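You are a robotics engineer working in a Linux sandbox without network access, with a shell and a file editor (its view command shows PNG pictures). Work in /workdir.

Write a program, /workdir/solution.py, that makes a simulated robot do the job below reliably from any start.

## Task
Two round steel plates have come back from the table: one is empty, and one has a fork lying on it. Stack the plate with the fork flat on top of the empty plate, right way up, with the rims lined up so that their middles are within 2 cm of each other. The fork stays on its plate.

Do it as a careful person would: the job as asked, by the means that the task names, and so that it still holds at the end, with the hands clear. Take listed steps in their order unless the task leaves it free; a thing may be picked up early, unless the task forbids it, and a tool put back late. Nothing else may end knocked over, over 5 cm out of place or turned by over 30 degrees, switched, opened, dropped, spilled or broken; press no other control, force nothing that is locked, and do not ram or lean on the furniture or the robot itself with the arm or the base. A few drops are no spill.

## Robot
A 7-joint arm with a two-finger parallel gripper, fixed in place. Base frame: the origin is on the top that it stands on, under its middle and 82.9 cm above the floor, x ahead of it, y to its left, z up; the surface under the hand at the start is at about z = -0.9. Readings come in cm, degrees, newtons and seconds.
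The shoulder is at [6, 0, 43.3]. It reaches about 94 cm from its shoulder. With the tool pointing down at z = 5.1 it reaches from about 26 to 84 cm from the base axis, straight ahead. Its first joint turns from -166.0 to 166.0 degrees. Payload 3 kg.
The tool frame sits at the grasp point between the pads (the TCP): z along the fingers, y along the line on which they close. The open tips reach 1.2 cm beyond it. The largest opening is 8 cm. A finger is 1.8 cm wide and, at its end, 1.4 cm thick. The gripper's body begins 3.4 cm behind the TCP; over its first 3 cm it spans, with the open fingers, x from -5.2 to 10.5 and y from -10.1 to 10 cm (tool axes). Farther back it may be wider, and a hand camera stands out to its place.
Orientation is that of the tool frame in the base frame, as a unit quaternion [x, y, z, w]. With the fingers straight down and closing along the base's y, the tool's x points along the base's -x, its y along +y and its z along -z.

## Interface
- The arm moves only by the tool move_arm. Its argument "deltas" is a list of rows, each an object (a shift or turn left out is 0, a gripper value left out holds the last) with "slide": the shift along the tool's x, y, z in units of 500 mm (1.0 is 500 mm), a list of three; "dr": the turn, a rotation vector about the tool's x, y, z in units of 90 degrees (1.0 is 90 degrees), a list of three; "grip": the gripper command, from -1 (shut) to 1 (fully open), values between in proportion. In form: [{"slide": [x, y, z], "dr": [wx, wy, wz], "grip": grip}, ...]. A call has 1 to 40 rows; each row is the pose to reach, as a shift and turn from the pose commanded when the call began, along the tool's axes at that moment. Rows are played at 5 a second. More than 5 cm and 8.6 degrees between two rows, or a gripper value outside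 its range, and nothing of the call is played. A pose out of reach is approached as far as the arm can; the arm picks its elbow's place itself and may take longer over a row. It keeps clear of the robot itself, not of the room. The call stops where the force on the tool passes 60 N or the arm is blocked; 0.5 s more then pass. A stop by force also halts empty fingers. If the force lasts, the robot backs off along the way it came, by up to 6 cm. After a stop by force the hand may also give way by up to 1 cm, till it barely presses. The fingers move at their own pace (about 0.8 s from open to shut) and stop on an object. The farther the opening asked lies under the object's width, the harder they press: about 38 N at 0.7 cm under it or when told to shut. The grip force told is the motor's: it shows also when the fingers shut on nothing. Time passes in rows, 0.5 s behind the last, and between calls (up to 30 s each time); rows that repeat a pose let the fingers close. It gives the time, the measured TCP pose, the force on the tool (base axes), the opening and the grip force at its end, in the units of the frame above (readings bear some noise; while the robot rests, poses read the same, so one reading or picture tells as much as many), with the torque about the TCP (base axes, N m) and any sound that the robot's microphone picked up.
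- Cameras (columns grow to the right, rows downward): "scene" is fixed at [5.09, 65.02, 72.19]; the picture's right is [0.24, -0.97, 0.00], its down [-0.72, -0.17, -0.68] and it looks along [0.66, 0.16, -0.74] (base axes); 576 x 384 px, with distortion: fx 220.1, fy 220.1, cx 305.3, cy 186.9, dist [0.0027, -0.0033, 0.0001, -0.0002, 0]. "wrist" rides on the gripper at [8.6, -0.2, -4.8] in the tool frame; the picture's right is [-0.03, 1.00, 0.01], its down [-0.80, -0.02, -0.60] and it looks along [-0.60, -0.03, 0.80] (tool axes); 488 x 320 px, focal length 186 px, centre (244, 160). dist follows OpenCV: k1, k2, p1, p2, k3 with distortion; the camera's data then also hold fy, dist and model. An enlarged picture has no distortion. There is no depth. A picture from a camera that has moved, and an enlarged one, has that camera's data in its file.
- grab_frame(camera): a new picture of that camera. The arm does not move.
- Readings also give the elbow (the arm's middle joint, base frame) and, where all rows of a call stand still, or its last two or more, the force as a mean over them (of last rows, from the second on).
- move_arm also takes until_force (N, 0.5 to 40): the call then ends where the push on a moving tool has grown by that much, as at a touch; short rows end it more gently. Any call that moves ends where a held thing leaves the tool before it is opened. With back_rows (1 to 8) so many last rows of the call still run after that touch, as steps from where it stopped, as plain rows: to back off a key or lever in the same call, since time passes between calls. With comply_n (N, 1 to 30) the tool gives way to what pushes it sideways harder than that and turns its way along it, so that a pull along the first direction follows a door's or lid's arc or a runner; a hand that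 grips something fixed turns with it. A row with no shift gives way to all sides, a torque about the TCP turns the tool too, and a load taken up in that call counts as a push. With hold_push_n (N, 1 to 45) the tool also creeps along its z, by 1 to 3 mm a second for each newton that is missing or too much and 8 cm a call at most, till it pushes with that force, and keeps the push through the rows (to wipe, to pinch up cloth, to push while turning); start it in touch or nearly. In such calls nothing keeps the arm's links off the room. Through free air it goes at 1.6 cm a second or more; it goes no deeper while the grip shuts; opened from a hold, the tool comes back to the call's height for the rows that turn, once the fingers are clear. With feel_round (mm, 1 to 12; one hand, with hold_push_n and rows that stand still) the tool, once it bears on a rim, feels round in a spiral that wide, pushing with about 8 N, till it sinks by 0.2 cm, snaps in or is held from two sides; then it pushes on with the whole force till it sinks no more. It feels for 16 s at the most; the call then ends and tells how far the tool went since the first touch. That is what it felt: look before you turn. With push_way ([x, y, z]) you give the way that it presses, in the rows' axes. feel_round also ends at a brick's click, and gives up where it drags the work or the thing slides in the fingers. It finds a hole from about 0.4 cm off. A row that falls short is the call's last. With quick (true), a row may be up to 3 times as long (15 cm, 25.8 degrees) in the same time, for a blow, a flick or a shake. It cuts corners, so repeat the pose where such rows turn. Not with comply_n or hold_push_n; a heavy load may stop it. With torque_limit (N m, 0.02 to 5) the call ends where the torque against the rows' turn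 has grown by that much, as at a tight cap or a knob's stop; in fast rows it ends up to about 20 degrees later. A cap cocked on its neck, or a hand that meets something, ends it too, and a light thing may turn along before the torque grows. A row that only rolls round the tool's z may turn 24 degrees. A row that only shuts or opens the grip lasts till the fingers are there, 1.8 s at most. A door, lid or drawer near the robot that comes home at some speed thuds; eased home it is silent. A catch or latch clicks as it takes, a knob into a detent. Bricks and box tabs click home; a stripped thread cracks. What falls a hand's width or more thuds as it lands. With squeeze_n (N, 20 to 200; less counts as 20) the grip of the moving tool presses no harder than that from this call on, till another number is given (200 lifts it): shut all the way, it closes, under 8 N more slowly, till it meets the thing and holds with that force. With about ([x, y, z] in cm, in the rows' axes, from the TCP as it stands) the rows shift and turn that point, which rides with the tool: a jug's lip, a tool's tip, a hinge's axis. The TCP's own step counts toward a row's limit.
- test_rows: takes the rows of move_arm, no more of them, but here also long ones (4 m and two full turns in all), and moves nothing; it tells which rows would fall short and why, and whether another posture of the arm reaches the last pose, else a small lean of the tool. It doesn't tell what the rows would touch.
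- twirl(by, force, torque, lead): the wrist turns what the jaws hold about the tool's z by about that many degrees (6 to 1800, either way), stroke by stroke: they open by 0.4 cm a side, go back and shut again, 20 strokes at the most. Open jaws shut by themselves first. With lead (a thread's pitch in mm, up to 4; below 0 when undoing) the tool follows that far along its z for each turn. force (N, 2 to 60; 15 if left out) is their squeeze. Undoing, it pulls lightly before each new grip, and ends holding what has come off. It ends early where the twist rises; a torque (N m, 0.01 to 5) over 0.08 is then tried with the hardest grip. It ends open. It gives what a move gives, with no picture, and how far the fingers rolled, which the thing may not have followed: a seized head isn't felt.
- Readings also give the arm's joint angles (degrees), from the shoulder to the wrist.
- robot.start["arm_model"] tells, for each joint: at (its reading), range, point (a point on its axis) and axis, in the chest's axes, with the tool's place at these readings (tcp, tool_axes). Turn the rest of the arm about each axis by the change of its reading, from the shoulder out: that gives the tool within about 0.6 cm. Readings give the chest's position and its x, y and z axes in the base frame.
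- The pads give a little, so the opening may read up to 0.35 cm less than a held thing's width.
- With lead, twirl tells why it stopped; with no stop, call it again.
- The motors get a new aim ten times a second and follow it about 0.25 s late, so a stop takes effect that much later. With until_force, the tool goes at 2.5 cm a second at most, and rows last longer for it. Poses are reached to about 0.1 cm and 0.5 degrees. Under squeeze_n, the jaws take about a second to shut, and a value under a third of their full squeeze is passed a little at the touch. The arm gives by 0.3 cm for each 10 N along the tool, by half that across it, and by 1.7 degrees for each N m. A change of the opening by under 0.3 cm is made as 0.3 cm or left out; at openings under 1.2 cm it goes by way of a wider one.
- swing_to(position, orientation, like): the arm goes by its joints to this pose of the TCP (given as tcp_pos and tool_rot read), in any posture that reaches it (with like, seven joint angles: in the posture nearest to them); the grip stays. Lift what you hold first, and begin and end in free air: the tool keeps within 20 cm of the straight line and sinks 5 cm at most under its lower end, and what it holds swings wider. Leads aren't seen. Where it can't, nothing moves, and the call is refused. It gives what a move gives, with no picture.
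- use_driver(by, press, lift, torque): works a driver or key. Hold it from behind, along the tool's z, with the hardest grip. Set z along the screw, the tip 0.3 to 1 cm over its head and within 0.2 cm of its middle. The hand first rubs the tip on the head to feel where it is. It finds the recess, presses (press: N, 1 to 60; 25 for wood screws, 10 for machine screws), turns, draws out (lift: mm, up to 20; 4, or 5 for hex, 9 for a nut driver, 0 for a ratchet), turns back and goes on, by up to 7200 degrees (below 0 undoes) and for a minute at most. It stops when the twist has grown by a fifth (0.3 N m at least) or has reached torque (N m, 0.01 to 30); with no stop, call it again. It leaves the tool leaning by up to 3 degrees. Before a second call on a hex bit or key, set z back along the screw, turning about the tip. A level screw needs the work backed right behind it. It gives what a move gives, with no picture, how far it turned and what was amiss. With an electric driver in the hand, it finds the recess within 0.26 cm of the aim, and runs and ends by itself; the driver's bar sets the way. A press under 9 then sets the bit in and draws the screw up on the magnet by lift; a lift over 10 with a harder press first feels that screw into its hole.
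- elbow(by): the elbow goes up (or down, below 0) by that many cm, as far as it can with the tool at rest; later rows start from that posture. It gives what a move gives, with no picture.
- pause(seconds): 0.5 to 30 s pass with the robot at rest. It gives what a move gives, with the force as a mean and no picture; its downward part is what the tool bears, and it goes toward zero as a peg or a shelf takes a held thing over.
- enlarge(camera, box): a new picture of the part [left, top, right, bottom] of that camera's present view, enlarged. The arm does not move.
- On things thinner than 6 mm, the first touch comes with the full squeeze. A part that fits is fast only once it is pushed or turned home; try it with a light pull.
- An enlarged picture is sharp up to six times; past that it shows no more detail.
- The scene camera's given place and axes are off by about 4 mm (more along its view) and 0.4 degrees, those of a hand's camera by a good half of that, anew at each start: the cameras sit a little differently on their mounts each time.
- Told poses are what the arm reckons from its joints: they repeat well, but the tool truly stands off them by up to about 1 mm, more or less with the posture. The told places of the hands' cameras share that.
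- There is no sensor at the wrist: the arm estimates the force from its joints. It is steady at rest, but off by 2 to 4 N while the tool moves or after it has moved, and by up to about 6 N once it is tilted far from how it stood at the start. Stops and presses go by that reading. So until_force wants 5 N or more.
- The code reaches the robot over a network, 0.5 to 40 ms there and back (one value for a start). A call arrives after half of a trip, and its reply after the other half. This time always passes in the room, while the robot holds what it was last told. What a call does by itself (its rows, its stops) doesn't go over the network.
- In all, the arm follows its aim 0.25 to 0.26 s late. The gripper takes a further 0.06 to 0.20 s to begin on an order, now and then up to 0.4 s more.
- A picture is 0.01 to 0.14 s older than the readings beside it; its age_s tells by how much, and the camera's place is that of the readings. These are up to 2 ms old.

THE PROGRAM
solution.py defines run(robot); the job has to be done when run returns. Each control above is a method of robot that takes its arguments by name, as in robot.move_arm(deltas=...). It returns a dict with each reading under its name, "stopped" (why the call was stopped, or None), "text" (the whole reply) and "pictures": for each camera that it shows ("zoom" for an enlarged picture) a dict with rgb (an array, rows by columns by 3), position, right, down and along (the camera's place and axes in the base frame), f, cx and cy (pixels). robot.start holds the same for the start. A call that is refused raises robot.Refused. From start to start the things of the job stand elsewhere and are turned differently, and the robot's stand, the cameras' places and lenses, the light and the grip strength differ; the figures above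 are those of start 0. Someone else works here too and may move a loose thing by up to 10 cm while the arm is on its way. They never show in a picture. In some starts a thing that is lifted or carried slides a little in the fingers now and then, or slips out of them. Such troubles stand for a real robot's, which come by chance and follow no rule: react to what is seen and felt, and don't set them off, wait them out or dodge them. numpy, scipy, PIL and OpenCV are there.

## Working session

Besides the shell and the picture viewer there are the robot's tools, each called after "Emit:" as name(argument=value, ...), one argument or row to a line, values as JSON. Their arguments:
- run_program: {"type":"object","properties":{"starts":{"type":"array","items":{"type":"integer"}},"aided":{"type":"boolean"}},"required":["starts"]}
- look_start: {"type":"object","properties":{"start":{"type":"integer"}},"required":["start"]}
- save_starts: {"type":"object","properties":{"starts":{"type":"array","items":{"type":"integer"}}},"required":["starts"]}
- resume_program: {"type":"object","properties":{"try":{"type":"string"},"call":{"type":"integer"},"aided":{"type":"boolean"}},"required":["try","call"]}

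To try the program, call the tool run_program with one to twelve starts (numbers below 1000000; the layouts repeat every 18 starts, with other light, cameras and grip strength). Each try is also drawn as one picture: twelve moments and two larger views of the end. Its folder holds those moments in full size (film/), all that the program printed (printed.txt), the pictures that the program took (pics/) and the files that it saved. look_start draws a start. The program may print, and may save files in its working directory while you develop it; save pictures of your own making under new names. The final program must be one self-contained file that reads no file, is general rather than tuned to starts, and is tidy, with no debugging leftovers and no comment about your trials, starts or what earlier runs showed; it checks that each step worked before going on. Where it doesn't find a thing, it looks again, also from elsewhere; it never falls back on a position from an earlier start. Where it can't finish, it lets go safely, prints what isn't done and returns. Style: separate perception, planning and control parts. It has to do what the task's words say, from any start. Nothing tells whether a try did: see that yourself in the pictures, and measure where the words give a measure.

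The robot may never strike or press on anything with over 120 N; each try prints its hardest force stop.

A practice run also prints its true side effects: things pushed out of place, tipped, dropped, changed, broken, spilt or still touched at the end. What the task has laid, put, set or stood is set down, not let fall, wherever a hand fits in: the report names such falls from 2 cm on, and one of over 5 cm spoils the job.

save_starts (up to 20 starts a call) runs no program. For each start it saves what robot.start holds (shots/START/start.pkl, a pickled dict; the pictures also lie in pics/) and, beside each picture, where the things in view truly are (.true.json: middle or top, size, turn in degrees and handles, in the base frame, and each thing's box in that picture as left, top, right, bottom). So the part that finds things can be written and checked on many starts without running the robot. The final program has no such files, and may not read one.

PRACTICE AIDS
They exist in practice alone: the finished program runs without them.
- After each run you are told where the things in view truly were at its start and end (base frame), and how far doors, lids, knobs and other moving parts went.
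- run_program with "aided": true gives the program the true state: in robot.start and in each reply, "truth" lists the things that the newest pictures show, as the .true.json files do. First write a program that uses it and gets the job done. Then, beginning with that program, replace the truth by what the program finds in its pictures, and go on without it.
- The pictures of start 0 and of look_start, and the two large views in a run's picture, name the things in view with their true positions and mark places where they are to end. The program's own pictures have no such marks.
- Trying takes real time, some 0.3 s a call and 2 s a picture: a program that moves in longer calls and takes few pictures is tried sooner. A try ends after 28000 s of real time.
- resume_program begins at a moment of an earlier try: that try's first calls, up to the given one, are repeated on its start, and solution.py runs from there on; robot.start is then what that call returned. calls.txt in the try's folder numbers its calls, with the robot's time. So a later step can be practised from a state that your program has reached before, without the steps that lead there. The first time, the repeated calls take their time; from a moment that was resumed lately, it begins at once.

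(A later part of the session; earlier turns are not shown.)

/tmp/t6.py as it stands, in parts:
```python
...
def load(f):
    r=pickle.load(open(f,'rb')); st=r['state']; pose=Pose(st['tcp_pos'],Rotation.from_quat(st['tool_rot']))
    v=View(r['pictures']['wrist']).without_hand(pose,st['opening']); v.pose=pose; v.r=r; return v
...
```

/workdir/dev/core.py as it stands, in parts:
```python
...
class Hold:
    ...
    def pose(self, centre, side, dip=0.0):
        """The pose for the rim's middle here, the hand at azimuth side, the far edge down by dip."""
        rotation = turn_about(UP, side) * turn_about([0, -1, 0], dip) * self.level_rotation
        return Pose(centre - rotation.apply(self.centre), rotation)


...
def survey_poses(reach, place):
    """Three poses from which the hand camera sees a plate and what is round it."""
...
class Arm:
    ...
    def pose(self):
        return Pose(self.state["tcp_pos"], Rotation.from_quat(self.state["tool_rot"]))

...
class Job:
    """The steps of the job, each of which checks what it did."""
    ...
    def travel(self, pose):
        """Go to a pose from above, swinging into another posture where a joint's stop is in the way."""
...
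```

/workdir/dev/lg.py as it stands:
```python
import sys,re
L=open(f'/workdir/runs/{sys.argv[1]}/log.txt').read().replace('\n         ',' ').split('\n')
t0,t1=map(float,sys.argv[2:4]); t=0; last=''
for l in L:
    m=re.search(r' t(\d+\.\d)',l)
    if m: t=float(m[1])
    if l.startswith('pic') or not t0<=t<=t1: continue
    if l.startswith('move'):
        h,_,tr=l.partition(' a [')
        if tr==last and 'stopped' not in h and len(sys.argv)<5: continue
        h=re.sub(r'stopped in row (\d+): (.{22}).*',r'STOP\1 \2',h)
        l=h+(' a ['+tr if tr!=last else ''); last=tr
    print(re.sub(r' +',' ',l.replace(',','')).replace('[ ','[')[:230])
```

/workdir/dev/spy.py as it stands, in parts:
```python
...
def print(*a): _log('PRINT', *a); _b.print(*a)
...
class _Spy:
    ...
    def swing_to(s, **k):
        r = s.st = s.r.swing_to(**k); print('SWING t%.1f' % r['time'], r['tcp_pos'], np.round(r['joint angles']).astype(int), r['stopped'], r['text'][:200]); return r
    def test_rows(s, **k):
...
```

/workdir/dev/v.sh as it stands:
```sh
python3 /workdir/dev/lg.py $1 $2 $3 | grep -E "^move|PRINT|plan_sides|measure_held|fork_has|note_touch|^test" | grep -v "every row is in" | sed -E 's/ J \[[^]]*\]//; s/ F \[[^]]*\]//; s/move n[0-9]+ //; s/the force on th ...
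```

Emit:
run_program(
  starts=[10,44,50],
  aided=true,
)

```text
start 10: the program ran to its end; ended at 422 s after 310 calls; force stops 0; side effects: none; picture: runs/033_start10/film.png
truly, at the start (base frame, cm): steel plate middle [33.1, 35.0, 1.1], turned -132.0 degrees; steel plate middle [75.2, 49.9, 1.1], turned -44.0 degrees; fork middle [33.1, 35.0, 1.4], turned -132.0 degrees; steel tumbler middle [32.4, 10.6, 4.5], turned -113.0 degrees; tea strainer middle [43.0, 22.0, 2.3], turned -132.0 degrees
truly, at the end (base frame, cm): steel plate middle [74.9, 51.2, 2.8], turned -99.0 degrees; steel plate middle [74.9, 51.2, 1.1], turned -42.0 degrees; fork middle [74.3, 51.2, 3.1], turned -100.0 degrees; small steel bowl middle [58.0, 33.0, 1.9], turned -130.0 degrees; blender speed dial middle [88.1, 35.3, 8.4], turned to 0.0 degrees (shut 0.0, open 120.0); sponge middle [67.9, 82.9, 1.5]; kitchen spray bottle middle [97.6, 51.9, 11.1], turned -171.0 degrees; dish cloth middle [90.0, 70.3, 0.0], its own corners [[89.3, 86.9, 0.0], [73.8, 70.4, 0.1], [90.4, 54.6, 0.0], [105.9, 71.1, 0.0]], 100% lying open; blender middle [95.0, 29.1, 7.4], turned -132.0 degrees
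truly, parts that move: rice cooker heat dial turns from 210 (shut) to 0 (open) degrees: 210 at the start, 210 to 210 on the way, 210 at the end; blender speed dial turns from 0 (shut) to 120 (open) degrees: 0 at the start, 0 to 0 on the way, 0 at the end
DROP 17.1 a [58.8, 54.4, 2.8] -128 10 | b [75.2, 49.9, 1.1] -44 0 | f [54.0, 57.5, 2.2] -123 10 0.0
Setback: the plate slipped out of the fingers.
Setback: the plate sags in the fingers.
Setback: the fork slid to where the hand could not reach it.
FORK [-0.6  0.1  0.3]
The plates are stacked: middles 0.0 cm apart, tilt 0.3 degrees.
TRUE [0.  0.  1.7] tilt 1 fork [-0.6  0.   0.3]

start 44: the program ran to its end; ended at 361 s after 245 calls; force stops 0; side effects: none; picture: runs/033_start44/film.png
truly, at the start (base frame, cm): steel plate middle [38.2, 32.1, 0.4], turned -136.0 degrees; steel plate middle [77.2, 41.1, 0.4], turned -113.0 degrees; rice tin lid middle [55.0, -10.4, 8.6], turned -178.0 degrees; tea pan middle [54.5, 7.2, 4.0], turned -135.0 degrees; rice tin middle [55.0, -10.4, 4.1], turned -178.0 degrees; rice cooker lid middle [79.6, 2.2, 16.9], turned -136.0 degrees; rice cooker heat dial middle [72.0, 10.1, 4.3], turned to 210.0 degrees (shut 210.0, open 0.0); tea strainer middle [47.2, 18.5, 1.5], turned -136.0 degrees; rice cooker middle [79.7, 2.2, 6.7], turned -136.0 degrees; lump of jaggery middle [42.8, -11.3, 0.8], turned -119.0 degrees; steel tumbler middle [32.6, 7.4, 3.7], turned -96.0 degrees; lump of jaggery middle [44.4, -14.7, 0.7], turned -121.0 degrees; rice cooker plug middle [80.3, -17.9, 20.1], turned -136.0 degrees; jaggery bowl middle [41.8, -13.8, 0.9], turned -133.0 degrees; small tea tin lid middle [63.6, -21.3, 4.1], turned -159.0 degrees; steel tumbler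 middle [30.9, -3.5, 3.7], turned -136.0 degrees
truly, at the end (base frame, cm): steel plate middle [77.6, 43.3, 2.0], turned -166.0 degrees; steel plate middle [77.5, 43.3, 0.4], turned -103.0 degrees; fork middle [76.9, 43.6, 2.3], turned -167.0 degrees; small steel bowl middle [58.2, 30.4, 1.1], turned -107.0 degrees; sponge middle [74.7, 70.6, 0.7]; blender speed dial middle [93.1, 28.6, 7.6], turned to 0.0 degrees (shut 0.0, open 120.0); top left drawer unit drawer middle [61.1, 37.1, -13.8], slid to 0.0 (shut 0.0, open 47.5); dish cloth middle [97.5, 63.4, -0.8], its own corners [[98.0, 80.0, -0.8], [81.3, 64.6, -0.7], [96.8, 47.6, -0.8], [113.4, 63.0, -0.8]], 100% lying open; kitchen spray bottle middle [105.8, 47.5, 10.3], turned 178.0 degrees; blender jug middle [97.8, 20.2, 24.4], turned -136.0 degrees; tea strainer middle [47.2, 18.5, 1.5], turned -136.0 degrees; tea pan middle [54.5, 7.2, 4.0], turned -135.0 degrees
truly, parts that move: rice cooker heat dial turns from 210 (shut) to 0 (open) degrees: 210 at the start, 210 to 210 on the way, 210 at the end; blender speed dial turns from 0 (shut) to 120 (open) degrees: 0 at the start, 0 to 0 on the way, 0 at the end; top left drawer unit drawer slides from 0 (shut) to 475 (open) mm: 0 at the start, 0 to 0 on the way, 0 at the end; second left drawer unit drawer slides from 0 (shut) to 475 (open) mm: 0 at the start, 0 to 0 on the way, 0 at the end; kitchen spray bottle trigger turns from 0 (shut) to 20 (open) degrees: -0 at the start, -0 to -0 on the way, -0 at the end; top sink unit drawer slides from 0 (shut) to 475 (open) mm: 0 at the start, 0 to 0 on the way, 0 at the end
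DROP 17.0 a [64.3, 51.8, 2.1] -135 10 | b [77.2, 41.1, 0.4] -113 0 | f [60.4, 55.9, 1.3] -136 10 0.0
Setback: the plate slipped out of the fingers.
Setback: the fork slid to where the hand could not reach it.
FORK [-0.2  0.7  0.2]
The plates are stacked: middles 0.1 cm apart, tilt 0.9 degrees.
TRUE [0.1 0.  1.6] tilt 1 fork [-0.7  0.3  0.3]

start 50: the program ran to its end; ended at 148 s after 112 calls; force stops 0; side effects: none; picture: runs/033_start50/film.png
truly, at the start (base frame, cm): steel plate middle [52.8, 5.3, 0.8], turned -174.0 degrees; steel plate middle [92.5, -6.8, 0.8], turned -4.0 degrees; fork middle [52.8, 5.3, 1.1], turned -174.0 degrees
truly, at the end (base frame, cm): steel plate middle [92.5, -6.8, 2.5], turned -35.0 degrees; steel plate middle [92.5, -6.8, 0.8], turned -4.0 degrees; blender speed dial middle [93.6, -31.6, 8.0], turned to 0.0 degrees (shut 0.0, open 120.0); fork middle [93.8, -6.7, 2.7], turned -34.0 degrees; small steel bowl middle [69.1, -5.5, 1.6], turned -145.0 degrees; blender jug middle [92.0, -41.0, 24.8], turned -174.0 degrees; rice cooker heat dial middle [65.6, -32.9, 4.8], turned to 210.0 degrees (shut 210.0, open 0.0); blender lid middle [94.5, -40.8, 35.8], turned -174.0 degrees; rice cooker lid middle [66.7, -43.9, 17.3], turned -174.0 degrees; blender middle [94.5, -40.8, 7.1], turned -174.0 degrees; tea pan middle [51.0, -24.0, 4.5], turned 169.0 degrees; kitchen spray bottle middle [113.2, -26.0, 10.8], turned -173.0 degrees; rice cooker middle [66.7, -43.9, 7.2], turned -174.0 degrees; top left drawer unit drawer middle [73.8, -5.0, -13.3], slid to 0.0 (shut 0.0, open 47.5); tea strainer middle [51.4, -10.9, 1.9], turned -174.0 degrees; sponge middle [106.4, 12.2, 1.2]
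truly, parts that move: rice cooker heat dial turns from 210 (shut) to 0 (open) degrees: 210 at the start, 210 to 210 on the way, 210 at the end; blender speed dial turns from 0 (shut) to 120 (open) degrees: 0 at the start, 0 to 0 on the way, 0 at the end; top left drawer unit drawer slides from 0 (shut) to 475 (open) mm: 0 at the start, 0 to 0 on the way, 0 at the end; second left drawer unit drawer slides from 0 (shut) to 475 (open) mm: 0 at the start, 0 to 0 on the way, 0 at the end; top sink unit drawer slides from 0 (shut) to 475 (open) mm: 0 at the start, 0 to 0 on the way, 0 at the end
DROP 6.4 a [91.5, -1.2, 3.2] -117 6 | b [92.5, -6.8, 0.8] -4 0 | f [91.8, -1.5, 3.4] -117 6 0.0
Setback: the plate slipped out of the fingers.
The plates are stacked: middles 0.0 cm apart, tilt 0.5 degrees.
TRUE [0.  0.  1.7] tilt 1 fork [1.3 0.1 0.2]
```

```bash
cd /workdir && grep -E " 6[2-4]\.[0-9] s" runs/029_start50/calls.txt; python3 - <<'E'
import pickle,re,glob,numpy as np
for f in sorted(glob.glob('runs/03[123]*/log.txt')):
    J=np.array([list(map(int,m.split())) for m in re.findall(r'J \[([-\d\s]+)\]',open(f).read())])
    print(f[5:18],J.min(0),J.max(0))
d=pickle.load(open('runs/029_start50/data.pkl','rb'))['start']
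s={k:d[k] for k in('arm_model','chest position','chest axes','joint angles')}
open('solution.py','w').write(open('dev/core.py').read()+open('dev/spy.py').read()+'''
def _run(robot):
    now = robot.start
    robot.start = dict(now, **%r)
    job = Job(robot); job.arm.state = now
    print(now['joint angles'])
    for p in survey_poses(job.reach, np.array([92.5, -6.8, 2])):
        job.travel(p); print(job.arm.pose.position - p.position, np.round(job.arm.state['joint angles']))
''' % s)
E
```

```text
41 62.3 s move_arm
42 63.6 s move_arm
43 64.5 s move_arm
031_start108/ [ 22 -20   1  59 -80   8 -10] [ 56  77  23 155  10  52  73]
031_start109/ [ -6 -19   1  64 -72  10 -10] [ 52  74  40 155   9  66  80]
031_start122/ [ -55  -21   -2   57  -98   19 -139] [  1  87  59 156  10  55  70]
032_start10/l [ 14 -20 -18  64 -76  16 -13] [ 76  73  31 157  13  60  78]
032_start122/ [ -57  -23 -110   52 -131  -26 -167] [148  89  62 164  44  54  84]
032_start44/l [  -6  -20    0   67  -84   13 -174] [ 48  76  41 155  11  62  74]
033_start10/l [ 16 -20 -39  62 -86  -4 -42] [101  74  31 157  25  60  78]
033_start44/l [ -13  -21  -11   56  -84   -1 -172] [ 67  81  43 155  14  68 101]
033_start50/l [ -55  -23  -33   63 -125   10 -118] [ 38  84  57 156  19  52  86]
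```

Emit:
resume_program(
  try="029_start50",
  call=42,
)

```text
start 50: the program ran to its end; ended at 73 s after 8 calls; force stops 0; side effects: none; picture: runs/034_start50/film.png
truly, at the start (base frame, cm): steel plate middle [52.8, 5.3, 0.8], turned -174.0 degrees; steel plate middle [92.5, -6.8, 0.8], turned -4.0 degrees; fork middle [52.8, 5.3, 1.1], turned -174.0 degrees
truly, at the end (base frame, cm): steel plate middle [70.0, 16.0, 0.8], turned -133.0 degrees; steel plate middle [92.5, -6.8, 0.8], turned -4.0 degrees; small steel bowl middle [69.1, -5.5, 1.6], turned -145.0 degrees; fork middle [70.7, 15.9, 1.1], turned -131.0 degrees; tea strainer middle [51.4, -10.9, 1.9], turned -174.0 degrees; tea pan middle [51.0, -24.0, 4.5], turned 169.0 degrees
truly, parts that move: rice cooker heat dial turns from 210 (shut) to 0 (open) degrees: 210 at the start, 210 to 210 on the way, 210 at the end; blender speed dial turns from 0 (shut) to 120 (open) degrees: 0 at the start, 0 to 0 on the way, 0 at the end; top left drawer unit drawer slides from 0 (shut) to 475 (open) mm: 0 at the start, 0 to 0 on the way, 0 at the end; second left drawer unit drawer slides from 0 (shut) to 475 (open) mm: 0 at the start, 0 to 0 on the way, 0 at the end
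[32.1, 25.0, -25.4, 104.5, -159.8, -32.7, 72.9]
SWING t68.8 [69.97, -9.05, 35.35] [-44  19  38 114 -18  38   8] None time: 68.8
tcp_pos: [69.97, -9.05, 35.35]
tool_rot: [0.039, 0.992, -0.006, 0.119]
wrist_force: [2.6, -0.5, -0.4]
torque: [0.11, 0.15, 0.0]
opening: 7.97
grasp_force: 0.0
joint angles: [-44.3, 19.4, 38
[0.   0.01 0.01] [-44.  19.  38. 114. -18.  38.   8.]
[-0.01  0.07 -0.07] [-36.  30.  36.  99. -24.  45.  15.]
[-0.02 -0.04  0.08] [-37.  20.  40. 113. -21.  39.  18.]
```

```bash
cd /workdir && python3 dev/lg.py 032_start122 191 328 all | grep -E "^move|^elbow|plan_route|plan_sides|^test" | sed -E 's/ F \[[^]]*\]//; s/move n[0-9]+ //; s/ (STOP|a \[).*//; s/ op [0-9.]+//' | awk '{k=$2 $3 $4; gsub(/\.[0-9]+/,"",k); if(k!=p) print; p=k}' | cut -c1-150
```

```text
t191.0 [82.04 -14.16 6.03] J [-28 72 22 70 -9 30 -141]
## plan_route 0.2s [[53.0 6.0 4.0 147.0] [63.0 15.0 4.0 148.0] [77.0 14.0 6.0 157.0] [90.0 6.0 6.0 180.0] [92.0 -7.0 6.0 224.0]]
t201.3 [42.97 12.32 4.17] J [49 45 -15 151 22 -24 -30]
t210.5 [41.64 13.04 6.04] J [52 41 -16 155 23 -23 -30] 
t217.1 [69.92 -9.26 35.29] J [50 32 -64 112 43 47 -30] 
t218.4 [76.17 -5.7 35.27] J [43 40 -58 97 44 52 -25] 
t219.8 [70.71 -0.27 35.38] J [58 33 -65 111 40 46 -21] 
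elbow t221.4 [70.73 -0.3 35.43] [22 17 -23 114 9 38 -1] None
t234.2 [43.57 0.5 32.88] J [20 -21 -20 156 -10 47 2] 
t235.6 [49.13 5.22 32.87] J [25 -10 -18 146 -4 46 3] 
t236.9 [42.53 9.46 32.91] J [28 -20 -14 156 -6 46 12] 
elbow t237.7 [42.56 9.45 32.9] [28 -20 -14 156 -6 46 12] None
t252.9 [42.56 9.45 32.9] J [28 -20 -14 156 -6 46 12] 
t257.5 [58.44 8.55 5.66] J [18 42 -7 122 1 19 84] 
t266.8 [53.26 5.91 2.13] J [16 44 -7 131 -5 7 72]
t274.7 [70.09 -8.03 34.98] J [2 16 -9 113 6 39 -8] 
t276.0 [76.29 -4.4 35.21] J [4 26 -8 98 5 44 -3] 
t277.4 [70.59 1.08 35.14] J [9 16 -8 113 2 38 4] 
elbow t278.2 [70.6 1.05 35.13] [9 16 -8 113 2 38 4] None
t286.6 [43.67 0.71 32.87] J [8 -20 -7 156 -4 46 -3] 
t287.9 [49.17 5.38 33.0] J [11 -10 -4 146 -1 45 1] 
t289.3 [42.56 9.49 32.9] J [14 -20 0 156 0 46 7] 
elbow t290.1 [42.6 9.48 32.9] [14 -20 0 156 0 46 7] None
## plan_sides 0.0s [157.1 221.47 162.1 221.47]
t301.4 [42.6 9.48 32.9] J [14 -20 0 156 0 46 7] 
t305.2 [41.97 10.68 13.68] J [-7 18 17 151 -110 16 49] 
t306.8 [40.51 10.95 4.99] J [-8 35 19 144 -128 26 66] 
t310.1 [41.43 10.49 2.14] J [-9 41 18 140 -131 27 67] 
## plan_route 0.1s [[52.0 5.0 4.0 151.0] [61.0 14.0 4.0 152.0] [75.0 15.0 6.0 160.0] [88.0 7.0 6.0 181.0] [91.0 -5.0 6.0 221.0]]
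t321.7 [61.65 19.56 5.89] J [-4 49 20 112 -89 23 18]
t327.1 [82.54 -12.93 5.74] J [-44 87 53 62 -50 43 -137]
```

```bash
cd /workdir && cp dev/core.py dev/core_v18.py && sed -i "s/, r\['stopped'\], r\['text'\]\[:200\])/, r['stopped'])/" dev/spy.py && cat dev/core.py dev/spy.py > solution.py && python3 - <<'E'
import ast,re,collections
s=open('/workdir/dev/core.py').read(); t=ast.parse(s)
names=[n.name for n in ast.walk(t) if isinstance(n,(ast.FunctionDef,ast.ClassDef))]+[x.id for n in t.body if isinstance(n,ast.Assign) for x in n.targets if isinstance(x,ast.Name)]
print([n for n in set(names) if len(re.findall(r'\b'+n+r'\b',s))<2])
print(max(map(len,s.splitlines())), [i+1 for i,l in enumerate(s.splitlines()) if len(l)>120])
E
```

```text
[]
130 [53, 416, 468, 488, 599, 602, 977, 1372]
```

Emit:
run_program(
  starts=[126,128,130,132,134,136,138,140],
  aided=true,
)

```text
start 126: the program ran to its end; ended at 76 s after 63 calls; force stops 0; side effects: none; picture: runs/035_start126/film.png
truly, at the start (base frame, cm): steel plate middle [33.2, 36.9, 0.3], turned -131.0 degrees; steel plate middle [72.2, 51.2, 0.3], turned -63.0 degrees; tea pan middle [53.7, 14.7, 4.0], turned -134.0 degrees; tea strainer middle [43.4, 24.2, 1.5], turned -131.0 degrees; rice cooker heat dial middle [68.8, 18.1, 4.3], turned to 210.0 degrees (shut 210.0, open 0.0); small steel bowl middle [55.5, 36.0, 1.1], turned -117.0 degrees; steel tumbler middle [31.3, 14.3, 3.7], turned -121.0 degrees; rice tin lid middle [58.3, -2.6, 8.6], turned -80.0 degrees; rice cooker lid middle [77.2, 10.9, 16.8], turned -131.0 degrees; fork middle [33.2, 36.9, 0.6], turned -131.0 degrees; rice tin middle [58.3, -2.6, 4.1], turned -80.0 degrees; rice cooker middle [77.2, 10.9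, 6.7], turned -131.0 degrees; lump of jaggery middle [45.2, -5.5, 0.7], turned -150.0 degrees; steel tumbler middle [30.5, -0.4, 3.7], turned -119.0 degrees; lump of jaggery middle [41.4, -4.9, 0.8], turned -139.0 degrees; jaggery bowl middle [43.1, -7.1, 0.9], turned -165.0 degrees
truly, at the end (base frame, cm): steel plate middle [72.2, 51.2, 2.0], turned -131.0 degrees; steel plate middle [72.2, 51.2, 0.3], turned -63.0 degrees; fork middle [72.2, 51.4, 2.3], turned -129.0 degrees; small steel bowl middle [55.5, 36.0, 1.1], turned -117.0 degrees; sponge middle [71.0, 80.1, 0.7]; blender speed dial middle [88.2, 38.3, 7.6], turned to 0.0 degrees (shut 0.0, open 120.0); top left drawer unit drawer middle [55.5, 44.0, -13.8], slid to 0.0 (shut 0.0, open 47.5); tea pan middle [53.7, 14.7, 4.0], turned -134.0 degrees; kitchen spray bottle trigger middle [100.1, 58.3, 17.1], turned to -0.0 degrees (shut 0.0, open 20.0); tea strainer middle [43.4, 24.2, 1.5], turned -131.0 degrees; dish cloth middle [89.4, 73.4, -0.8], its own corners [[88.4, 90.0, -0.8], [73.2, 73.1, -0.7], [90.1, 57.7, -0.8], [105.3, 74.5, -0.8]], 100% lying open; kitchen spray bottle middle [100.0, 55.2, 10.3], turned -91.0 degrees
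truly, parts that move: rice cooker heat dial turns from 210 (shut) to 0 (open) degrees: 210 at the start, 210 to 210 on the way, 210 at the end; blender speed dial turns from 0 (shut) to 120 (open) degrees: 0 at the start, 0 to 0 on the way, 0 at the end; kitchen spray bottle trigger turns from 0 (shut) to 20 (open) degrees: -0 at the start, -0 to -0 on the way, -0 at the end; top left drawer unit drawer slides from 0 (shut) to 475 (open) mm: 0 at the start, 0 to 0 on the way, 0 at the end; second left drawer unit drawer slides from 0 (shut) to 475 (open) mm: 0 at the start, 0 to 0 on the way, 0 at the end
The plates are stacked: middles 0.0 cm apart, tilt 0.3 degrees.
TRUE [0.  0.  1.7] tilt 0 fork [0.  0.2 0.3]

start 128: the program ran to its end; ended at 84 s after 63 calls; force stops 0; side effects: none; picture: runs/035_start128/film.png
truly, at the start (base frame, cm): steel plate middle [34.1, 30.8, 0.6], turned -138.0 degrees; steel plate middle [72.2, 44.0, 0.6], turned 28.0 degrees; fork middle [34.1, 30.8, 0.8], turned -138.0 degrees; tea strainer middle [45.2, 18.6, 1.7], turned -135.0 degrees; small steel bowl middle [56.3, 32.1, 1.3], turned 170.0 degrees; steel tumbler middle [31.4, 3.9, 3.9], turned -125.0 degrees
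truly, at the end (base frame, cm): steel plate middle [72.3, 43.9, 2.3], turned -137.0 degrees; steel plate middle [72.3, 43.9, 0.6], turned 28.0 degrees; fork middle [72.4, 43.4, 2.5], turned -141.0 degrees; small steel bowl middle [56.3, 32.1, 1.3], turned 170.0 degrees; sponge middle [70.9, 66.4, 0.9]; top left drawer unit drawer middle [57.1, 35.0, -13.6], slid to 0.0 (shut 0.0, open 47.5); blender speed dial middle [88.8, 25.2, 7.8], turned to 0.0 degrees (shut 0.0, open 120.0); dish cloth middle [94.4, 59.8, -0.6], its own corners [[95.6, 76.4, -0.6], [78.3, 61.6, -0.5], [93.1, 44.1, -0.6], [110.4, 58.9, -0.5]], 100% lying open; tea strainer middle [45.2, 18.6, 1.7], turned -135.0 degrees
truly, parts that move: blender speed dial turns from 0 (shut) to 120 (open) degrees: 0 at the start, 0 to 0 on the way, 0 at the end; rice cooker heat dial turns from 210 (shut) to 0 (open) degrees: 210 at the start, 210 to 210 on the way, 210 at the end; blender drive turns from 0 (shut) to 180 (open) degrees: -0 at the start, -0 to -0 on the way, -0 at the end; top left drawer unit drawer slides from 0 (shut) to 475 (open) mm: 0 at the start, 0 to 0 on the way, 0 at the end; second left drawer unit drawer slides from 0 (shut) to 475 (open) mm: 0 at the start, 0 to 0 on the way, 0 at the end; top sink unit drawer slides from 0 (shut) to 475 (open) mm: 0 at the start, 0 to 0 on the way, 0 at the end
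The plates are stacked: middles 0.1 cm apart, tilt 1.2 degrees.
TRUE [0.  0.  1.7] tilt 1 fork [ 0.1 -0.5  0.2]

start 130: the program ran to its end; ended at 80 s after 64 calls; force stops 0; side effects: none; picture: runs/035_start130/film.png
truly, at the start (base frame, cm): steel plate middle [31.6, 23.3, 0.9], turned -138.0 degrees; steel plate middle [68.6, 35.2, 0.9], turned 135.0 degrees; small steel bowl middle [55.1, 17.4, 1.6], turned -95.0 degrees; tea strainer middle [40.1, 9.4, 1.8], turned -138.0 degrees; tea pan middle [49.8, -1.7, 4.5], turned -139.0 degrees; fork middle [31.6, 23.3, 1.1], turned -138.0 degrees; rice cooker heat dial middle [64.5, 0.1, 4.8], turned to 210.0 degrees (shut 210.0, open 0.0); steel tumbler middle [27.1, -3.0, 4.2], turned -142.0 degrees; rice cooker lid middle [71.9, -8.1, 17.4], turned -138.0 degrees; rice cooker middle [71.9, -8.2, 7.2], turned -138.0 degrees; rice tin lid middle [46.8, -22.1, 9.1], turned 171.0 degrees; top left drawer unit drawer middle [54.6, 27.4, -13.3], slid to 0.0 (shut 0.0, open 47.5); steel tumbler middle [22.9, -12.0, 4.2], turned -138.0 degrees; rice tin middle [46.8, -22.1, 4.6], turned 171.0 degrees; blender speed dial middle [86.4, 17.7, 8.1], turned to 0.0 degrees (shut 0.0, open 120.0); lump of jaggery middle [36.0, -21.5, 1.3], turned -146.0 degrees
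truly, at the end (base frame, cm): steel plate middle [68.6, 35.3, 2.5], turned -86.0 degrees; steel plate middle [68.6, 35.3, 0.9], turned 135.0 degrees; fork middle [68.6, 35.3, 2.8], turned -85.0 degrees; small steel bowl middle [55.1, 17.4, 1.6], turned -95.0 degrees; sponge middle [69.4, 62.5, 1.2]; top left drawer unit drawer middle [54.6, 27.4, -13.3], slid to 0.0 (shut 0.0, open 47.5); tea strainer middle [40.1, 9.4, 1.8], turned -138.0 degrees; tea pan middle [49.8, -1.7, 4.5], turned -139.0 degrees; rice cooker heat dial middle [64.5, 0.1, 4.8], turned to 210.0 degrees (shut 210.0, open 0.0)
truly, parts that move: rice cooker heat dial turns from 210 (shut) to 0 (open) degrees: 210 at the start, 210 to 210 on the way, 210 at the end; top left drawer unit drawer slides from 0 (shut) to 475 (open) mm: 0 at the start, 0 to 0 on the way, 0 at the end; blender speed dial turns from 0 (shut) to 120 (open) degrees: 0 at the start, 0 to 0 on the way, 0 at the end; kitchen spray bottle trigger turns from 0 (shut) to 20 (open) degrees: -0 at the start, -0 to -0 on the way, -0 at the end; second left drawer unit drawer slides from 0 (shut) to 475 (open) mm: 0 at the start, 0 to 0 on the way, 0 at the end
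The plates are stacked: middles 0.1 cm apart, tilt 0.1 degrees.
TRUE [0.  0.  1.6] tilt 0 fork [0.  0.  0.3]

start 132: the program ran to its end; ended at 86 s after 67 calls; force stops 0; side effects: none; picture: runs/035_start132/film.png
truly, at the start (base frame, cm): steel plate middle [29.3, 23.4, 0.7], turned -139.0 degrees; steel plate middle [66.7, 39.7, 0.7], turned 42.0 degrees; small steel bowl middle [53.2, 17.8, 1.5], turned -83.0 degrees; rice cooker heat dial middle [62.0, -0.1, 4.6], turned to 210.0 degrees (shut 210.0, open 0.0); tea pan middle [43.3, -1.6, 4.4], turned -139.0 degrees; rice cooker lid middle [69.3, -8.4, 17.2], turned -139.0 degrees; tea strainer middle [37.7, 9.4, 1.8], turned -139.0 degrees; rice cooker middle [69.3, -8.4, 7.1], turned -139.0 degrees; rice tin lid middle [49.7, -16.5, 9.0], turned -101.0 degrees; blender speed dial middle [84.0, 17.3, 7.9], turned to 0.0 degrees (shut 0.0, open 120.0); blender jug middle [88.3, 8.7, 24.7], turned -139.0 degrees; rice tin middle [49.7, -16.5, 4.4], turned -101.0 degrees; fork middle [29.3, 23.4, 0.9], turned -139.0 degrees; steel tumbler middle [28.3, -4.1, 4.0], turned -119.0 degrees; blender lid middle [90.1, 10.3, 35.7], turned -139.0 degrees; blender middle [90.1, 10.3, 6.9], turned -139.0 degrees
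truly, at the end (base frame, cm): steel plate middle [66.8, 39.7, 2.4], turned -125.0 degrees; steel plate middle [66.8, 39.7, 0.7], turned 43.0 degrees; fork middle [66.8, 39.7, 2.6], turned -125.0 degrees; sponge middle [75.8, 64.8, 1.1]; small steel bowl middle [53.2, 17.8, 1.5], turned -83.0 degrees; dish cloth middle [90.0, 51.8, -0.5], its own corners [[91.3, 68.4, -0.5], [73.9, 53.8, -0.4], [88.6, 36.1, -0.5], [105.9, 50.7, -0.4]], 100% lying open; top left drawer unit drawer middle [52.4, 27.3, -13.5], slid to 0.0 (shut 0.0, open 47.5)
truly, parts that move: rice cooker heat dial turns from 210 (shut) to 0 (open) degrees: 210 at the start, 210 to 210 on the way, 210 at the end; blender speed dial turns from 0 (shut) to 120 (open) degrees: 0 at the start, 0 to 0 on the way, 0 at the end; kitchen spray bottle trigger turns from 0 (shut) to 20 (open) degrees: -0 at the start, -0 to -0 on the way, -0 at the end; blender drive turns from 0 (shut) to 180 (open) degrees: -0 at the start, -0 to -0 on the way, -0 at the end; top left drawer unit drawer slides from 0 (shut) to 475 (open) mm: 0 at the start, 0 to 0 on the way, 0 at the end; second left drawer unit drawer slides from 0 (shut) to 475 (open) mm: 0 at the start, 0 to 0 on the way, 0 at the end; top sink unit drawer slides from 0 (shut) to 475 (open) mm: 0 at the start, 0 to 0 on the way, 0 at the end; second sink unit drawer slides from 0 (shut) to 475 (open) mm: 0 at the start, 0 to 0 on the way, 0 at the end
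The plates are stacked: middles 0.1 cm apart, tilt 0.2 degrees.
TRUE [0.  0.  1.7] tilt 0 fork [0.  0.  0.2]

start 134: the program ran to its end; ended at 142 s after 104 calls; force stops 0; side effects: none; picture: runs/035_start134/film.png
truly, at the start (base frame, cm): steel plate middle [38.2, 32.1, 0.4], turned -136.0 degrees; steel plate middle [77.2, 41.1, 0.4], turned -113.0 degrees; tea pan middle [54.5, 7.2, 4.0], turned -135.0 degrees; rice tin lid middle [55.0, -10.4, 8.6], turned -178.0 degrees; rice cooker heat dial middle [72.0, 10.1, 4.3], turned to 210.0 degrees (shut 210.0, open 0.0); rice cooker lid middle [79.6, 2.2, 16.9], turned -136.0 degrees; tea strainer middle [47.2, 18.5, 1.5], turned -136.0 degrees; rice tin middle [55.0, -10.4, 4.1], turned -178.0 degrees; steel tumbler middle [32.6, 7.4, 3.7], turned -96.0 degrees; rice cooker middle [79.7, 2.2, 6.7], turned -136.0 degrees; small steel bowl middle [58.2, 30.4, 1.1], turned -107.0 degrees; lump of jaggery middle [42.8, -11.3, 0.8], turned -119.0 degrees; steel tumbler middle [30.9, -3.5, 3.7], turned -136.0 degrees; lump of jaggery middle [44.4, -14.7, 0.7], turned -121.0 degrees; rice cooker plug middle [80.3, -17.9, 20.1], turned -136.0 degrees; jaggery bowl middle [41.8, -13.8, 0.9], turned -133.0 degrees
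truly, at the end (base frame, cm): steel plate middle [77.2, 41.5, 2.0], turned -140.0 degrees; steel plate middle [77.1, 41.5, 0.4], turned -113.0 degrees; fork middle [77.1, 40.8, 2.3], turned -140.0 degrees; small steel bowl middle [58.2, 30.4, 1.1], turned -107.0 degrees; sponge middle [74.7, 70.6, 0.7]; blender speed dial middle [93.1, 28.6, 7.6], turned to 0.0 degrees (shut 0.0, open 120.0); top left drawer unit drawer middle [61.1, 37.1, -13.8], slid to 0.0 (shut 0.0, open 47.5); kitchen spray bottle middle [105.8, 47.5, 10.3], turned 178.0 degrees; dish cloth middle [97.5, 63.4, -0.8], its own corners [[98.0, 80.0, -0.8], [81.3, 64.6, -0.7], [96.8, 47.6, -0.8], [113.4, 63.0, -0.8]], 100% lying open; rice cooker heat dial middle [72.0, 10.1, 4.3], turned to 210.0 degrees (shut 210.0, open 0.0); blender jug middle [97.8, 20.2, 24.4], turned -136.0 degrees; tea strainer middle [47.2, 18.5, 1.5], turned -136.0 degrees; tea pan middle [54.5, 7.2, 4.0], turned -135.0 degrees
truly, parts that move: rice cooker heat dial turns from 210 (shut) to 0 (open) degrees: 210 at the start, 210 to 210 on the way, 210 at the end; blender speed dial turns from 0 (shut) to 120 (open) degrees: 0 at the start, 0 to 0 on the way, 0 at the end; top left drawer unit drawer slides from 0 (shut) to 475 (open) mm: 0 at the start, 0 to 0 on the way, 0 at the end; second left drawer unit drawer slides from 0 (shut) to 475 (open) mm: 0 at the start, 0 to 0 on the way, 0 at the end; top sink unit drawer slides from 0 (shut) to 475 (open) mm: 0 at the start, 0 to 0 on the way, 0 at the end
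Setback: the plate slipped out of the fingers.
SLID a [76.4, 41.6, 2.2] -140 3 | b [77.0, 41.3, 0.4] -113 0 | f [76.3, 41.0, 2.4] -140 3
The plates are stacked: middles 0.1 cm apart, tilt 2.0 degrees.
TRUE [0.1 0.  1.6] tilt 2 fork [-0.1 -0.7  0.3]

start 136: the program ran to its end; ended at 75 s after 57 calls; force stops 0; side effects: none; picture: runs/035_start136/film.png
truly, at the start (base frame, cm): steel plate middle [33.1, 35.0, 1.1], turned -132.0 degrees; steel plate middle [75.2, 50.0, 1.1], turned -44.0 degrees; fork middle [33.1, 35.0, 1.4], turned -132.0 degrees
truly, at the end (base frame, cm): steel plate middle [75.5, 49.7, 2.8], turned -130.0 degrees; steel plate middle [75.3, 49.9, 1.1], turned -44.0 degrees; fork middle [75.5, 49.7, 3.1], turned -130.0 degrees; small steel bowl middle [58.0, 33.0, 1.9], turned -130.0 degrees; blender speed dial middle [88.1, 35.3, 8.4], turned to 0.0 degrees (shut 0.0, open 120.0); sponge middle [67.9, 82.9, 1.5]; kitchen spray bottle middle [97.6, 51.9, 11.1], turned -171.0 degrees; top left drawer unit drawer middle [55.5, 41.6, -13.0], slid to 0.0 (shut 0.0, open 47.5); blender jug middle [93.3, 27.3, 25.2], turned -132.0 degrees; dish cloth middle [89.9, 70.4, 0.0], its own corners [[89.3, 87.0, 0.0], [73.7, 70.4, 0.1], [90.4, 54.6, 0.0], [105.9, 71.2, 0.0]], 100% lying open; tea pan middle [49.9, 11.8, 4.8], turned -132.0 degrees; tea strainer middle [43.0, 22.1, 2.3], turned -132.0 degrees; blender middle [95.0, 29.2, 7.4], turned -132.0 degrees
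truly, parts that move: rice cooker heat dial turns from 210 (shut) to 0 (open) degrees: 210 at the start, 210 to 210 on the way, 210 at the end; blender speed dial turns from 0 (shut) to 120 (open) degrees: 0 at the start, 0 to 0 on the way, 0 at the end; top left drawer unit drawer slides from 0 (shut) to 475 (open) mm: 0 at the start, 0 to 0 on the way, 0 at the end; second left drawer unit drawer slides from 0 (shut) to 475 (open) mm: 0 at the start, 0 to 0 on the way, 0 at the end
The plates are stacked: middles 0.1 cm apart, tilt 2.5 degrees.
TRUE [ 0.2 -0.2  1.7] tilt 3 fork [0.  0.  0.3]

start 138: the program ran to its end; ended at 302 s after 214 calls; force stops 0; side effects: none; picture: runs/035_start138/film.png
truly, at the start (base frame, cm): steel plate middle [32.9, 23.9, 0.6], turned -138.0 degrees; steel plate middle [75.5, 32.8, 0.6], turned -55.0 degrees; small steel bowl middle [60.0, 20.6, 1.4], turned -93.0 degrees; fork middle [32.9, 23.9, 0.8], turned -138.0 degrees; tea strainer middle [41.3, 9.9, 1.9], turned -138.0 degrees; tea pan middle [49.5, 0.4, 4.3], turned -142.0 degrees; rice cooker heat dial middle [65.8, 0.6, 4.6], turned to 210.0 degrees (shut 210.0, open 0.0); top left drawer unit drawer middle [55.9, 28.0, -13.6], slid to 0.0 (shut 0.0, open 47.5); steel tumbler middle [29.6, -3.9, 3.9], turned -138.0 degrees; rice cooker lid middle [73.1, -7.7, 17.1], turned -138.0 degrees; blender speed dial middle [87.6, 18.1, 7.8], turned to 0.0 degrees (shut 0.0, open 120.0)
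truly, at the end (base frame, cm): steel plate middle [75.5, 32.8, 2.3], turned -134.0 degrees; steel plate middle [75.5, 32.7, 0.6], turned -55.0 degrees; fork middle [75.1, 32.9, 2.5], turned -136.0 degrees; sponge middle [68.6, 62.6, 1.0]; small steel bowl middle [60.0, 20.6, 1.4], turned -93.0 degrees; blender speed dial middle [87.6, 18.1, 7.8], turned to 0.0 degrees (shut 0.0, open 120.0); dish cloth middle [93.3, 52.7, -0.6], its own corners [[94.5, 69.3, -0.6], [77.3, 54.6, -0.4], [92.0, 37.0, -0.6], [109.3, 51.8, -0.5]], 100% lying open; top left drawer unit drawer middle [55.9, 28.0, -13.6], slid to 0.0 (shut 0.0, open 47.5); blender jug middle [91.9, 9.5, 24.6], turned -138.0 degrees
truly, parts that move: rice cooker heat dial turns from 210 (shut) to 0 (open) degrees: 210 at the start, 210 to 210 on the way, 210 at the end; top left drawer unit drawer slides from 0 (shut) to 475 (open) mm: 0 at the start, 0 to 0 on the way, 0 at the end; blender speed dial turns from 0 (shut) to 120 (open) degrees: 0 at the start, 0 to 0 on the way, 0 at the end; kitchen spray bottle trigger turns from 0 (shut) to 20 (open) degrees: -0 at the start, -0 to -0 on the way, -0 at the end; blender drive turns from 0 (shut) to 180 (open) degrees: -0 at the start, -0 to -0 on the way, -0 at the end; second left drawer unit drawer slides from 0 (shut) to 475 (open) mm: 0 at the start, 0 to 0 on the way, 0 at the end; top sink unit drawer slides from 0 (shut) to 475 (open) mm: 0 at the start, 0 to 0 on the way, 0 at the end; second sink unit drawer slides from 0 (shut) to 475 (open) mm: 0 at the start, 0 to 0 on the way, 0 at the end
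Setback: the plate sags in the fingers.
FORK [0.9 1.2 0.2]
Setback: the plate sags in the fingers.
FORK [-0.4  0.1  0.2]
SWING t228.4 [65.34, 23.83, 33.58] [ -2  22  26 107 -12  52   4] None
The plates are stacked: middles 0.0 cm apart, tilt 1.1 degrees.
TRUE [0.  0.1 1.7] tilt 1 fork [-0.4  0.1  0.2]

start 140: the program ran to its end; ended at 80 s after 56 calls; force stops 0; side effects: none; picture: runs/035_start140/film.png
truly, at the start (base frame, cm): steel plate middle [52.8, 5.3, 0.8], turned -174.0 degrees; steel plate middle [92.5, -6.8, 0.8], turned -4.0 degrees; rice tin lid middle [45.5, -41.1, 9.1], turned 161.0 degrees; steel tumbler middle [33.7, -15.2, 4.2], turned -174.0 degrees; tea pan middle [51.0, -24.0, 4.5], turned 169.0 degrees; tea strainer middle [51.4, -10.9, 1.9], turned -174.0 degrees; steel tumbler middle [24.9, -20.3, 4.2], turned 180.0 degrees; rice tin middle [45.5, -41.1, 4.6], turned 161.0 degrees; lump of jaggery middle [30.5, -33.8, 1.2], turned -151.0 degrees; jaggery bowl middle [28.4, -35.4, 1.3], turned -166.0 degrees; lump of jaggery middle [30.0, -37.5, 1.2], turned -153.0 degrees; rice cooker lid middle [66.7, -43.9, 17.3], turned -174.0 degrees; rice cooker heat dial middle [65.6, -32.9, 4.8], turned to 210.0 degrees (shut 210.0, open 0.0); lemon middle [15.7, -26.0, 1.6], turned -144.0 degrees; small tea tin lid middle [43.5, -53.4, 4.6], turned -174.0 degrees; rice cooker middle [66.7, -43.9, 7.2], turned -174.0 degrees
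truly, at the end (base frame, cm): steel plate middle [92.5, -6.8, 2.5], turned -105.0 degrees; steel plate middle [92.5, -6.8, 0.8], turned -4.0 degrees; fork middle [92.8, -7.2, 2.7], turned -107.0 degrees; blender speed dial middle [93.6, -31.6, 8.0], turned to 0.0 degrees (shut 0.0, open 120.0); small steel bowl middle [69.1, -5.5, 1.6], turned -145.0 degrees; blender jug middle [92.0, -41.0, 24.8], turned -174.0 degrees; rice cooker heat dial middle [65.6, -32.9, 4.8], turned to 210.0 degrees (shut 210.0, open 0.0); blender middle [94.5, -40.8, 7.1], turned -174.0 degrees; rice cooker lid middle [66.7, -43.9, 17.3], turned -174.0 degrees; tea pan middle [51.0, -24.0, 4.5], turned 169.0 degrees; kitchen spray bottle middle [113.2, -26.0, 10.8], turned -173.0 degrees; kitchen spray bottle trigger middle [116.3, -25.7, 17.6], turned to -0.0 degrees (shut 0.0, open 20.0); rice cooker middle [66.7, -43.9, 7.2], turned -174.0 degrees; top left drawer unit drawer middle [73.8, -5.0, -13.3], slid to 0.0 (shut 0.0, open 47.5); tea strainer middle [51.4, -10.9, 1.9], turned -174.0 degrees; blender plug middle [84.1, -57.2, 20.6], turned -174.0 degrees
truly, parts that move: rice cooker heat dial turns from 210 (shut) to 0 (open) degrees: 210 at the start, 210 to 210 on the way, 210 at the end; blender speed dial turns from 0 (shut) to 120 (open) degrees: 0 at the start, 0 to 0 on the way, 0 at the end; top left drawer unit drawer slides from 0 (shut) to 475 (open) mm: 0 at the start, 0 to 0 on the way, 0 at the end; second left drawer unit drawer slides from 0 (shut) to 475 (open) mm: 0 at the start, 0 to 0 on the way, 0 at the end; kitchen spray bottle trigger turns from 0 (shut) to 20 (open) degrees: -0 at the start, -0 to -0 on the way, -0 at the end
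The plates are stacked: middles 0.0 cm apart, tilt 0.6 degrees.
TRUE [0.  0.  1.7] tilt 1 fork [ 0.3 -0.4  0.2]
```

```bash
cd /workdir && cat > dev/w.sh <<'E'
python3 /workdir/dev/lg.py $1 $2 $3 all | grep -E "${4:-^move|measure_held|measure_lower|## lower|PRINT|^test|note_touch}" | sed -E 's/ J \[[^]]*\]//; s/move n[0-9]+ //; s/the force on the tool//; s/ \| f .*//; s/ [0-9.]+s / /; s/ r 12\...//' | cut -c1-${5:-130}
E
bash dev/w.sh 035_start136 58 70; echo; grep -B3 -A1 SWING runs/035_start138/log.txt | cut -c1-330; grep -h -E "^## lower" runs/035*/log.txt | cut -c15- | tr '\n' ' '
```

```text
t59.4 [63.19 51.89 6.5] F [-0.6 0.0 -2.3] op 0.27 a [75.4 50.1 4.4] -128 2 | b [75.2 50.0 1.1] -44 0
## measure_held erra [-0.38 -0.06 0.38] tilt 2.0/2 q 0.92 depth -0.13
## measure_lower errb [-0.25 -0.05 0.22] tilt 0.0/0 q 0.98 seen 0.25
t61.1 [63.1 51.89 6.15] F [-0.1 0.1 -1.7] op 0.27 a [75.4 50.1 4.5] -128 0 | b [75.2 50.0 1.1] -44 0
## measure_held erra [-0.33 -0.04 0.23] tilt 0.2/0 q 0.96 depth -0.21
## measure_lower errb [-0.24 -0.05 0.22] tilt 0.0/0 q 0.98 seen 0.25
t65.1 [63.01 51.84 4.54] F [0.3 -0.8 1.7] op 0.23 a [75.4 49.7 2.8] -130 2 | b [75.3 49.8 1.1] -44 0
## lower gap 0.20
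## measure_held erra [-0.43 0.24 0.37] tilt 0.7/2 q 0.72 depth -0.30
t66.8 [63.04 51.89 4.47] F [0.3 -1.6 1.7] op 0.23 a [75.4 49.7 2.8] -130 3 | b [75.3 49.8 1.1] -44 0
## lower gap -0.02
t68.0 [63.01 51.88 4.36] F [0.0 -0.9 0.7] op 0.65 a [75.5 49.7 2.8] -130 3 | b [75.3 49.9 1.1] -44 0
t69.1 [62.96 51.81 4.61] F [0.0 -0.8 -0.1] op 0.65 

test would fall short: row 9, 10 (row 9: joint 7 at its end (1 is at the shoulder); short by 1.0 cm and 113.0 degrees; another posture of the arm reaches the last pose)
move n8 t223.9 [47.3, 39.49, 29.99] F [1.4, -1.3, -1.2] op 8.01 J [  -1   20   47  120  -25   49 -160]  
         a [48.0, 39.1, 0.6] -137 0 | b [75.5, 32.8, 0.6] -55 0 | f [47.6, 39.2, 0.8] -139 0
PRINT SWING t228.4 [65.34, 23.83, 33.58] [ -2  22  26 107 -12  52   4] None
move n3 t229.5 [65.37, 23.68, 33.59] F [0.5, -0.2, 1.7] op 8.01 J [ -2  22  26 107 -12  52   4]  
gap 0.38 gap 0.09 gap 0.07 gap 0.23 gap 0.09 gap 0.14 gap 0.16 gap 0.12 gap -0.00 gap 0.16 gap 0.10 gap 0.02 gap 0.76 gap 0.06 gap 0.20 gap -0.02 gap 0.29 gap 0.08 gap 0.11 gap 0.06 
```

```bash
cd /workdir && bash dev/w.sh 035_start138 40 180 "^move.* a \[|measure_held|PRINT|note_touch|sag" 200 | sed -E 's/ F \[[^]]*\]//; s/\| b .*//' | cut -c1-100
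```

```text
t41.5 [25.53 33.73 1.7] op 2.24 a [32.9 23.9 0.6] -138 0 
t47.3 [25.65 33.65 1.29] op 0.29 a [32.0 23.4 0.6] -143 0 
## note_touch deeper -0.21 grip 33 erra [0.86 0.6 0.02] tilt 0.3/0
t48.8 [25.64 33.6 3.16] op 0.29 a [32.0 23.4 2.2] -143 1 
## measure_held erra [-0.1 0.05 0.07] tilt 1.3/1 q 0.95 depth 0.56
## check_hold sag 0.7
t52.8 [40.42 48.69 5.35] op 0.29 a [47.8 38.9 1.9] -138 8 
## measure_held erra [-0.36 0.09 0.21] tilt 8.5/8 q 0.89 depth -0.35
PRINT Setback: the plate sags in the fingers.
t56.4 [40.31 48.84 2.5] op 0.26 STOP13  a [47.9 38.9 0.6] -138 0 
t106.3 [49.48 37.53 1.69] op 1.22 a [47.9 38.9 0.6] -138 0 
t109.8 [47.43 39.19 1.67] op 1.2 a [47.9 38.9 0.6] -138 0 
t110.7 [47.43 39.19 1.67] op 2.6 a [47.9 38.9 0.6] -138 0 
PRINT FORK [0.9 1.2 0.2]
t155.9 [39.67 47.81 1.18] op 0.29 a [47.9 39.1 0.6] -137 0 
t158.0 [39.61 47.84 5.31] op 0.34 a [47.9 39.1 2.4] -137 8 
## measure_held erra [-0.32 0.16 0.2 ] tilt 8.2/8 q 0.93 depth 0.19
PRINT Setback: the plate sags in the fingers.
t161.7 [39.47 47.94 1.95] op 0.26 STOP14  a [48.0 39.1 0.6] -137 0 
t162.8 [39.58 47.93 1.99] op 0.26 STOP3  a [48.0 39.1 0.6] -137 0 
t165.0 [39.55 47.92 1.98] op 0.73 a [48.0 39.1 0.6] -137 0 
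```

```bash
cd /workdir && grep -l "MOVED" runs/*/printed.txt | tr '\n' ' '; grep -h MOVED runs/*/printed.txt | head -5; echo; grep -l "no longer where" runs/*/printed.txt | tr '\n' ' '; echo; python3 - <<'E'
import re,glob,numpy as np
n=0
for f in sorted(glob.glob('runs/*/log.txt')):
    s=open(f).read(); i=s.find('op 0.2')
    L=re.findall(r'a \[([^]]*)\] \S+ \S+ \| b \[([^]]*)\]',s[:i])
    if len(L)>1:
        n+=1
        A=np.array([[float(x) for x in (a+','+b).split(',')] for a,b in L])
        if np.ptp(A,axis=0).max()>1: print(f,np.ptp(A,axis=0))
print(n)
E
awk 'length>120{print NR": "$0}' dev/core.py
```

```text
runs/024_start10/printed.txt MOVED kitchen spray bottle [97.6, 51.9, 11.1] [101.0, 52.6, 11.1]

runs/008_start13/printed.txt runs/017_start36/printed.txt runs/017_start39/printed.txt runs/017_start43/printed.txt runs/021_start15/printed.txt runs/026_start108/printed.txt runs/031_start122/printed.txt 
runs/007_start1/log.txt [1.1 1.3 0.9 0.  0.  0. ]
runs/007_start2/log.txt [0.8 7.8 1.7 0.  0.  0. ]
runs/007_start4/log.txt [37.2 12.3  6.8  0.2  0.1  0. ]
runs/007_start7/log.txt [34.2 15.3  6.8  0.   0.1  0. ]
runs/007_start8/log.txt [39.9 18.9  5.5  0.1  0.1  0. ]
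runs/008_start11/log.txt [39.7 19.2  4.6  0.3  0.2  0. ]
runs/010_start19/log.txt [29.1 20.   4.3  0.   0.   0. ]
runs/015_start110/log.txt [38.7 20.1  4.2  0.3  0.1  0. ]
runs/016_start1/log.txt [1.1 1.4 1.5 0.  0.  0. ]
runs/016_start2/log.txt [12.3 20.9  4.4  0.   0.   0. ]
runs/017_start40/log.txt [39.3 19.2  4.2  0.1  0.   0. ]
runs/017_start42/log.txt [38.7 17.3  4.3  0.1  0.1  0. ]
runs/017_start43/log.txt [34.4 14.5  4.3  0.1  0.1  0. ]
runs/021_start19/log.txt [0.7 1.2 0.  0.  0.  0. ]
runs/023_start5/log.txt [0.8 0.2 1.7 0.6 0.2 1.4]
runs/024_start19/log.txt [ 8.  13.3  1.7  0.   0.   0. ]
runs/026_start44/log.txt [27.4 21.1  4.2  0.   0.   0. ]
runs/027_start44/log.txt [39.8 20.8  4.5  0.1  0.1  0. ]
runs/032_start44/log.txt [ 2.7 10.5  1.6  0.   0.   0. ]
runs/033_start44/log.txt [26.4 20.2  4.2  0.   0.   0. ]
runs/035_start130/log.txt [38.8 12.8  6.9  0.1  0.1  0. ]
runs/035_start132/log.txt [38.1 16.9  4.7  0.2  0.2  0. ]
runs/035_start134/log.txt [0.2 1.8 1.8 0.  0.  0. ]
103
53: FAR_EDGE_FIRST = ((0.7, 1.7, 3.0), (0.7, 0.8, 3.0), (0.0, 0.55, 3.0), (-0.1, 0.35, 1.0), (0.0, 0.2, 0.0), (0.0, -0.05, 0.0))
416:         outer = Rim.of(outer.centre, outer.normal, np.clip(outer.radius, rim.radius - 5 * radius, rim.radius + 5 * radius))
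468:         forks.append(Fork(streaks.max(), rim.centre + heading(azimuth) * along + heading(azimuth + 90) * across, azimuth))
488:     guesses = Rim.of(pinch + turns.apply(expected.centre - pose.position), turns.apply(expected.normal), expected.radius)
599:         return ndimage.map_coordinates(self.distances, np.moveaxis(points - self.origin, -1, 0), order=1, mode="nearest")
602:         return ndimage.map_coordinates(self.insets, np.moveaxis(points - self.origin, -1, 0)[:2], order=1, mode="nearest")
977:         self.state = self.robot.swing_to(position=pose.position.tolist(), orientation=pose.rotation.as_quat().tolist(), like=like)
1372:         self.bring(plan_route(self.space, self.reach, self.hold, home.centre, self.target, (self.first_side, side))[::-1])
```

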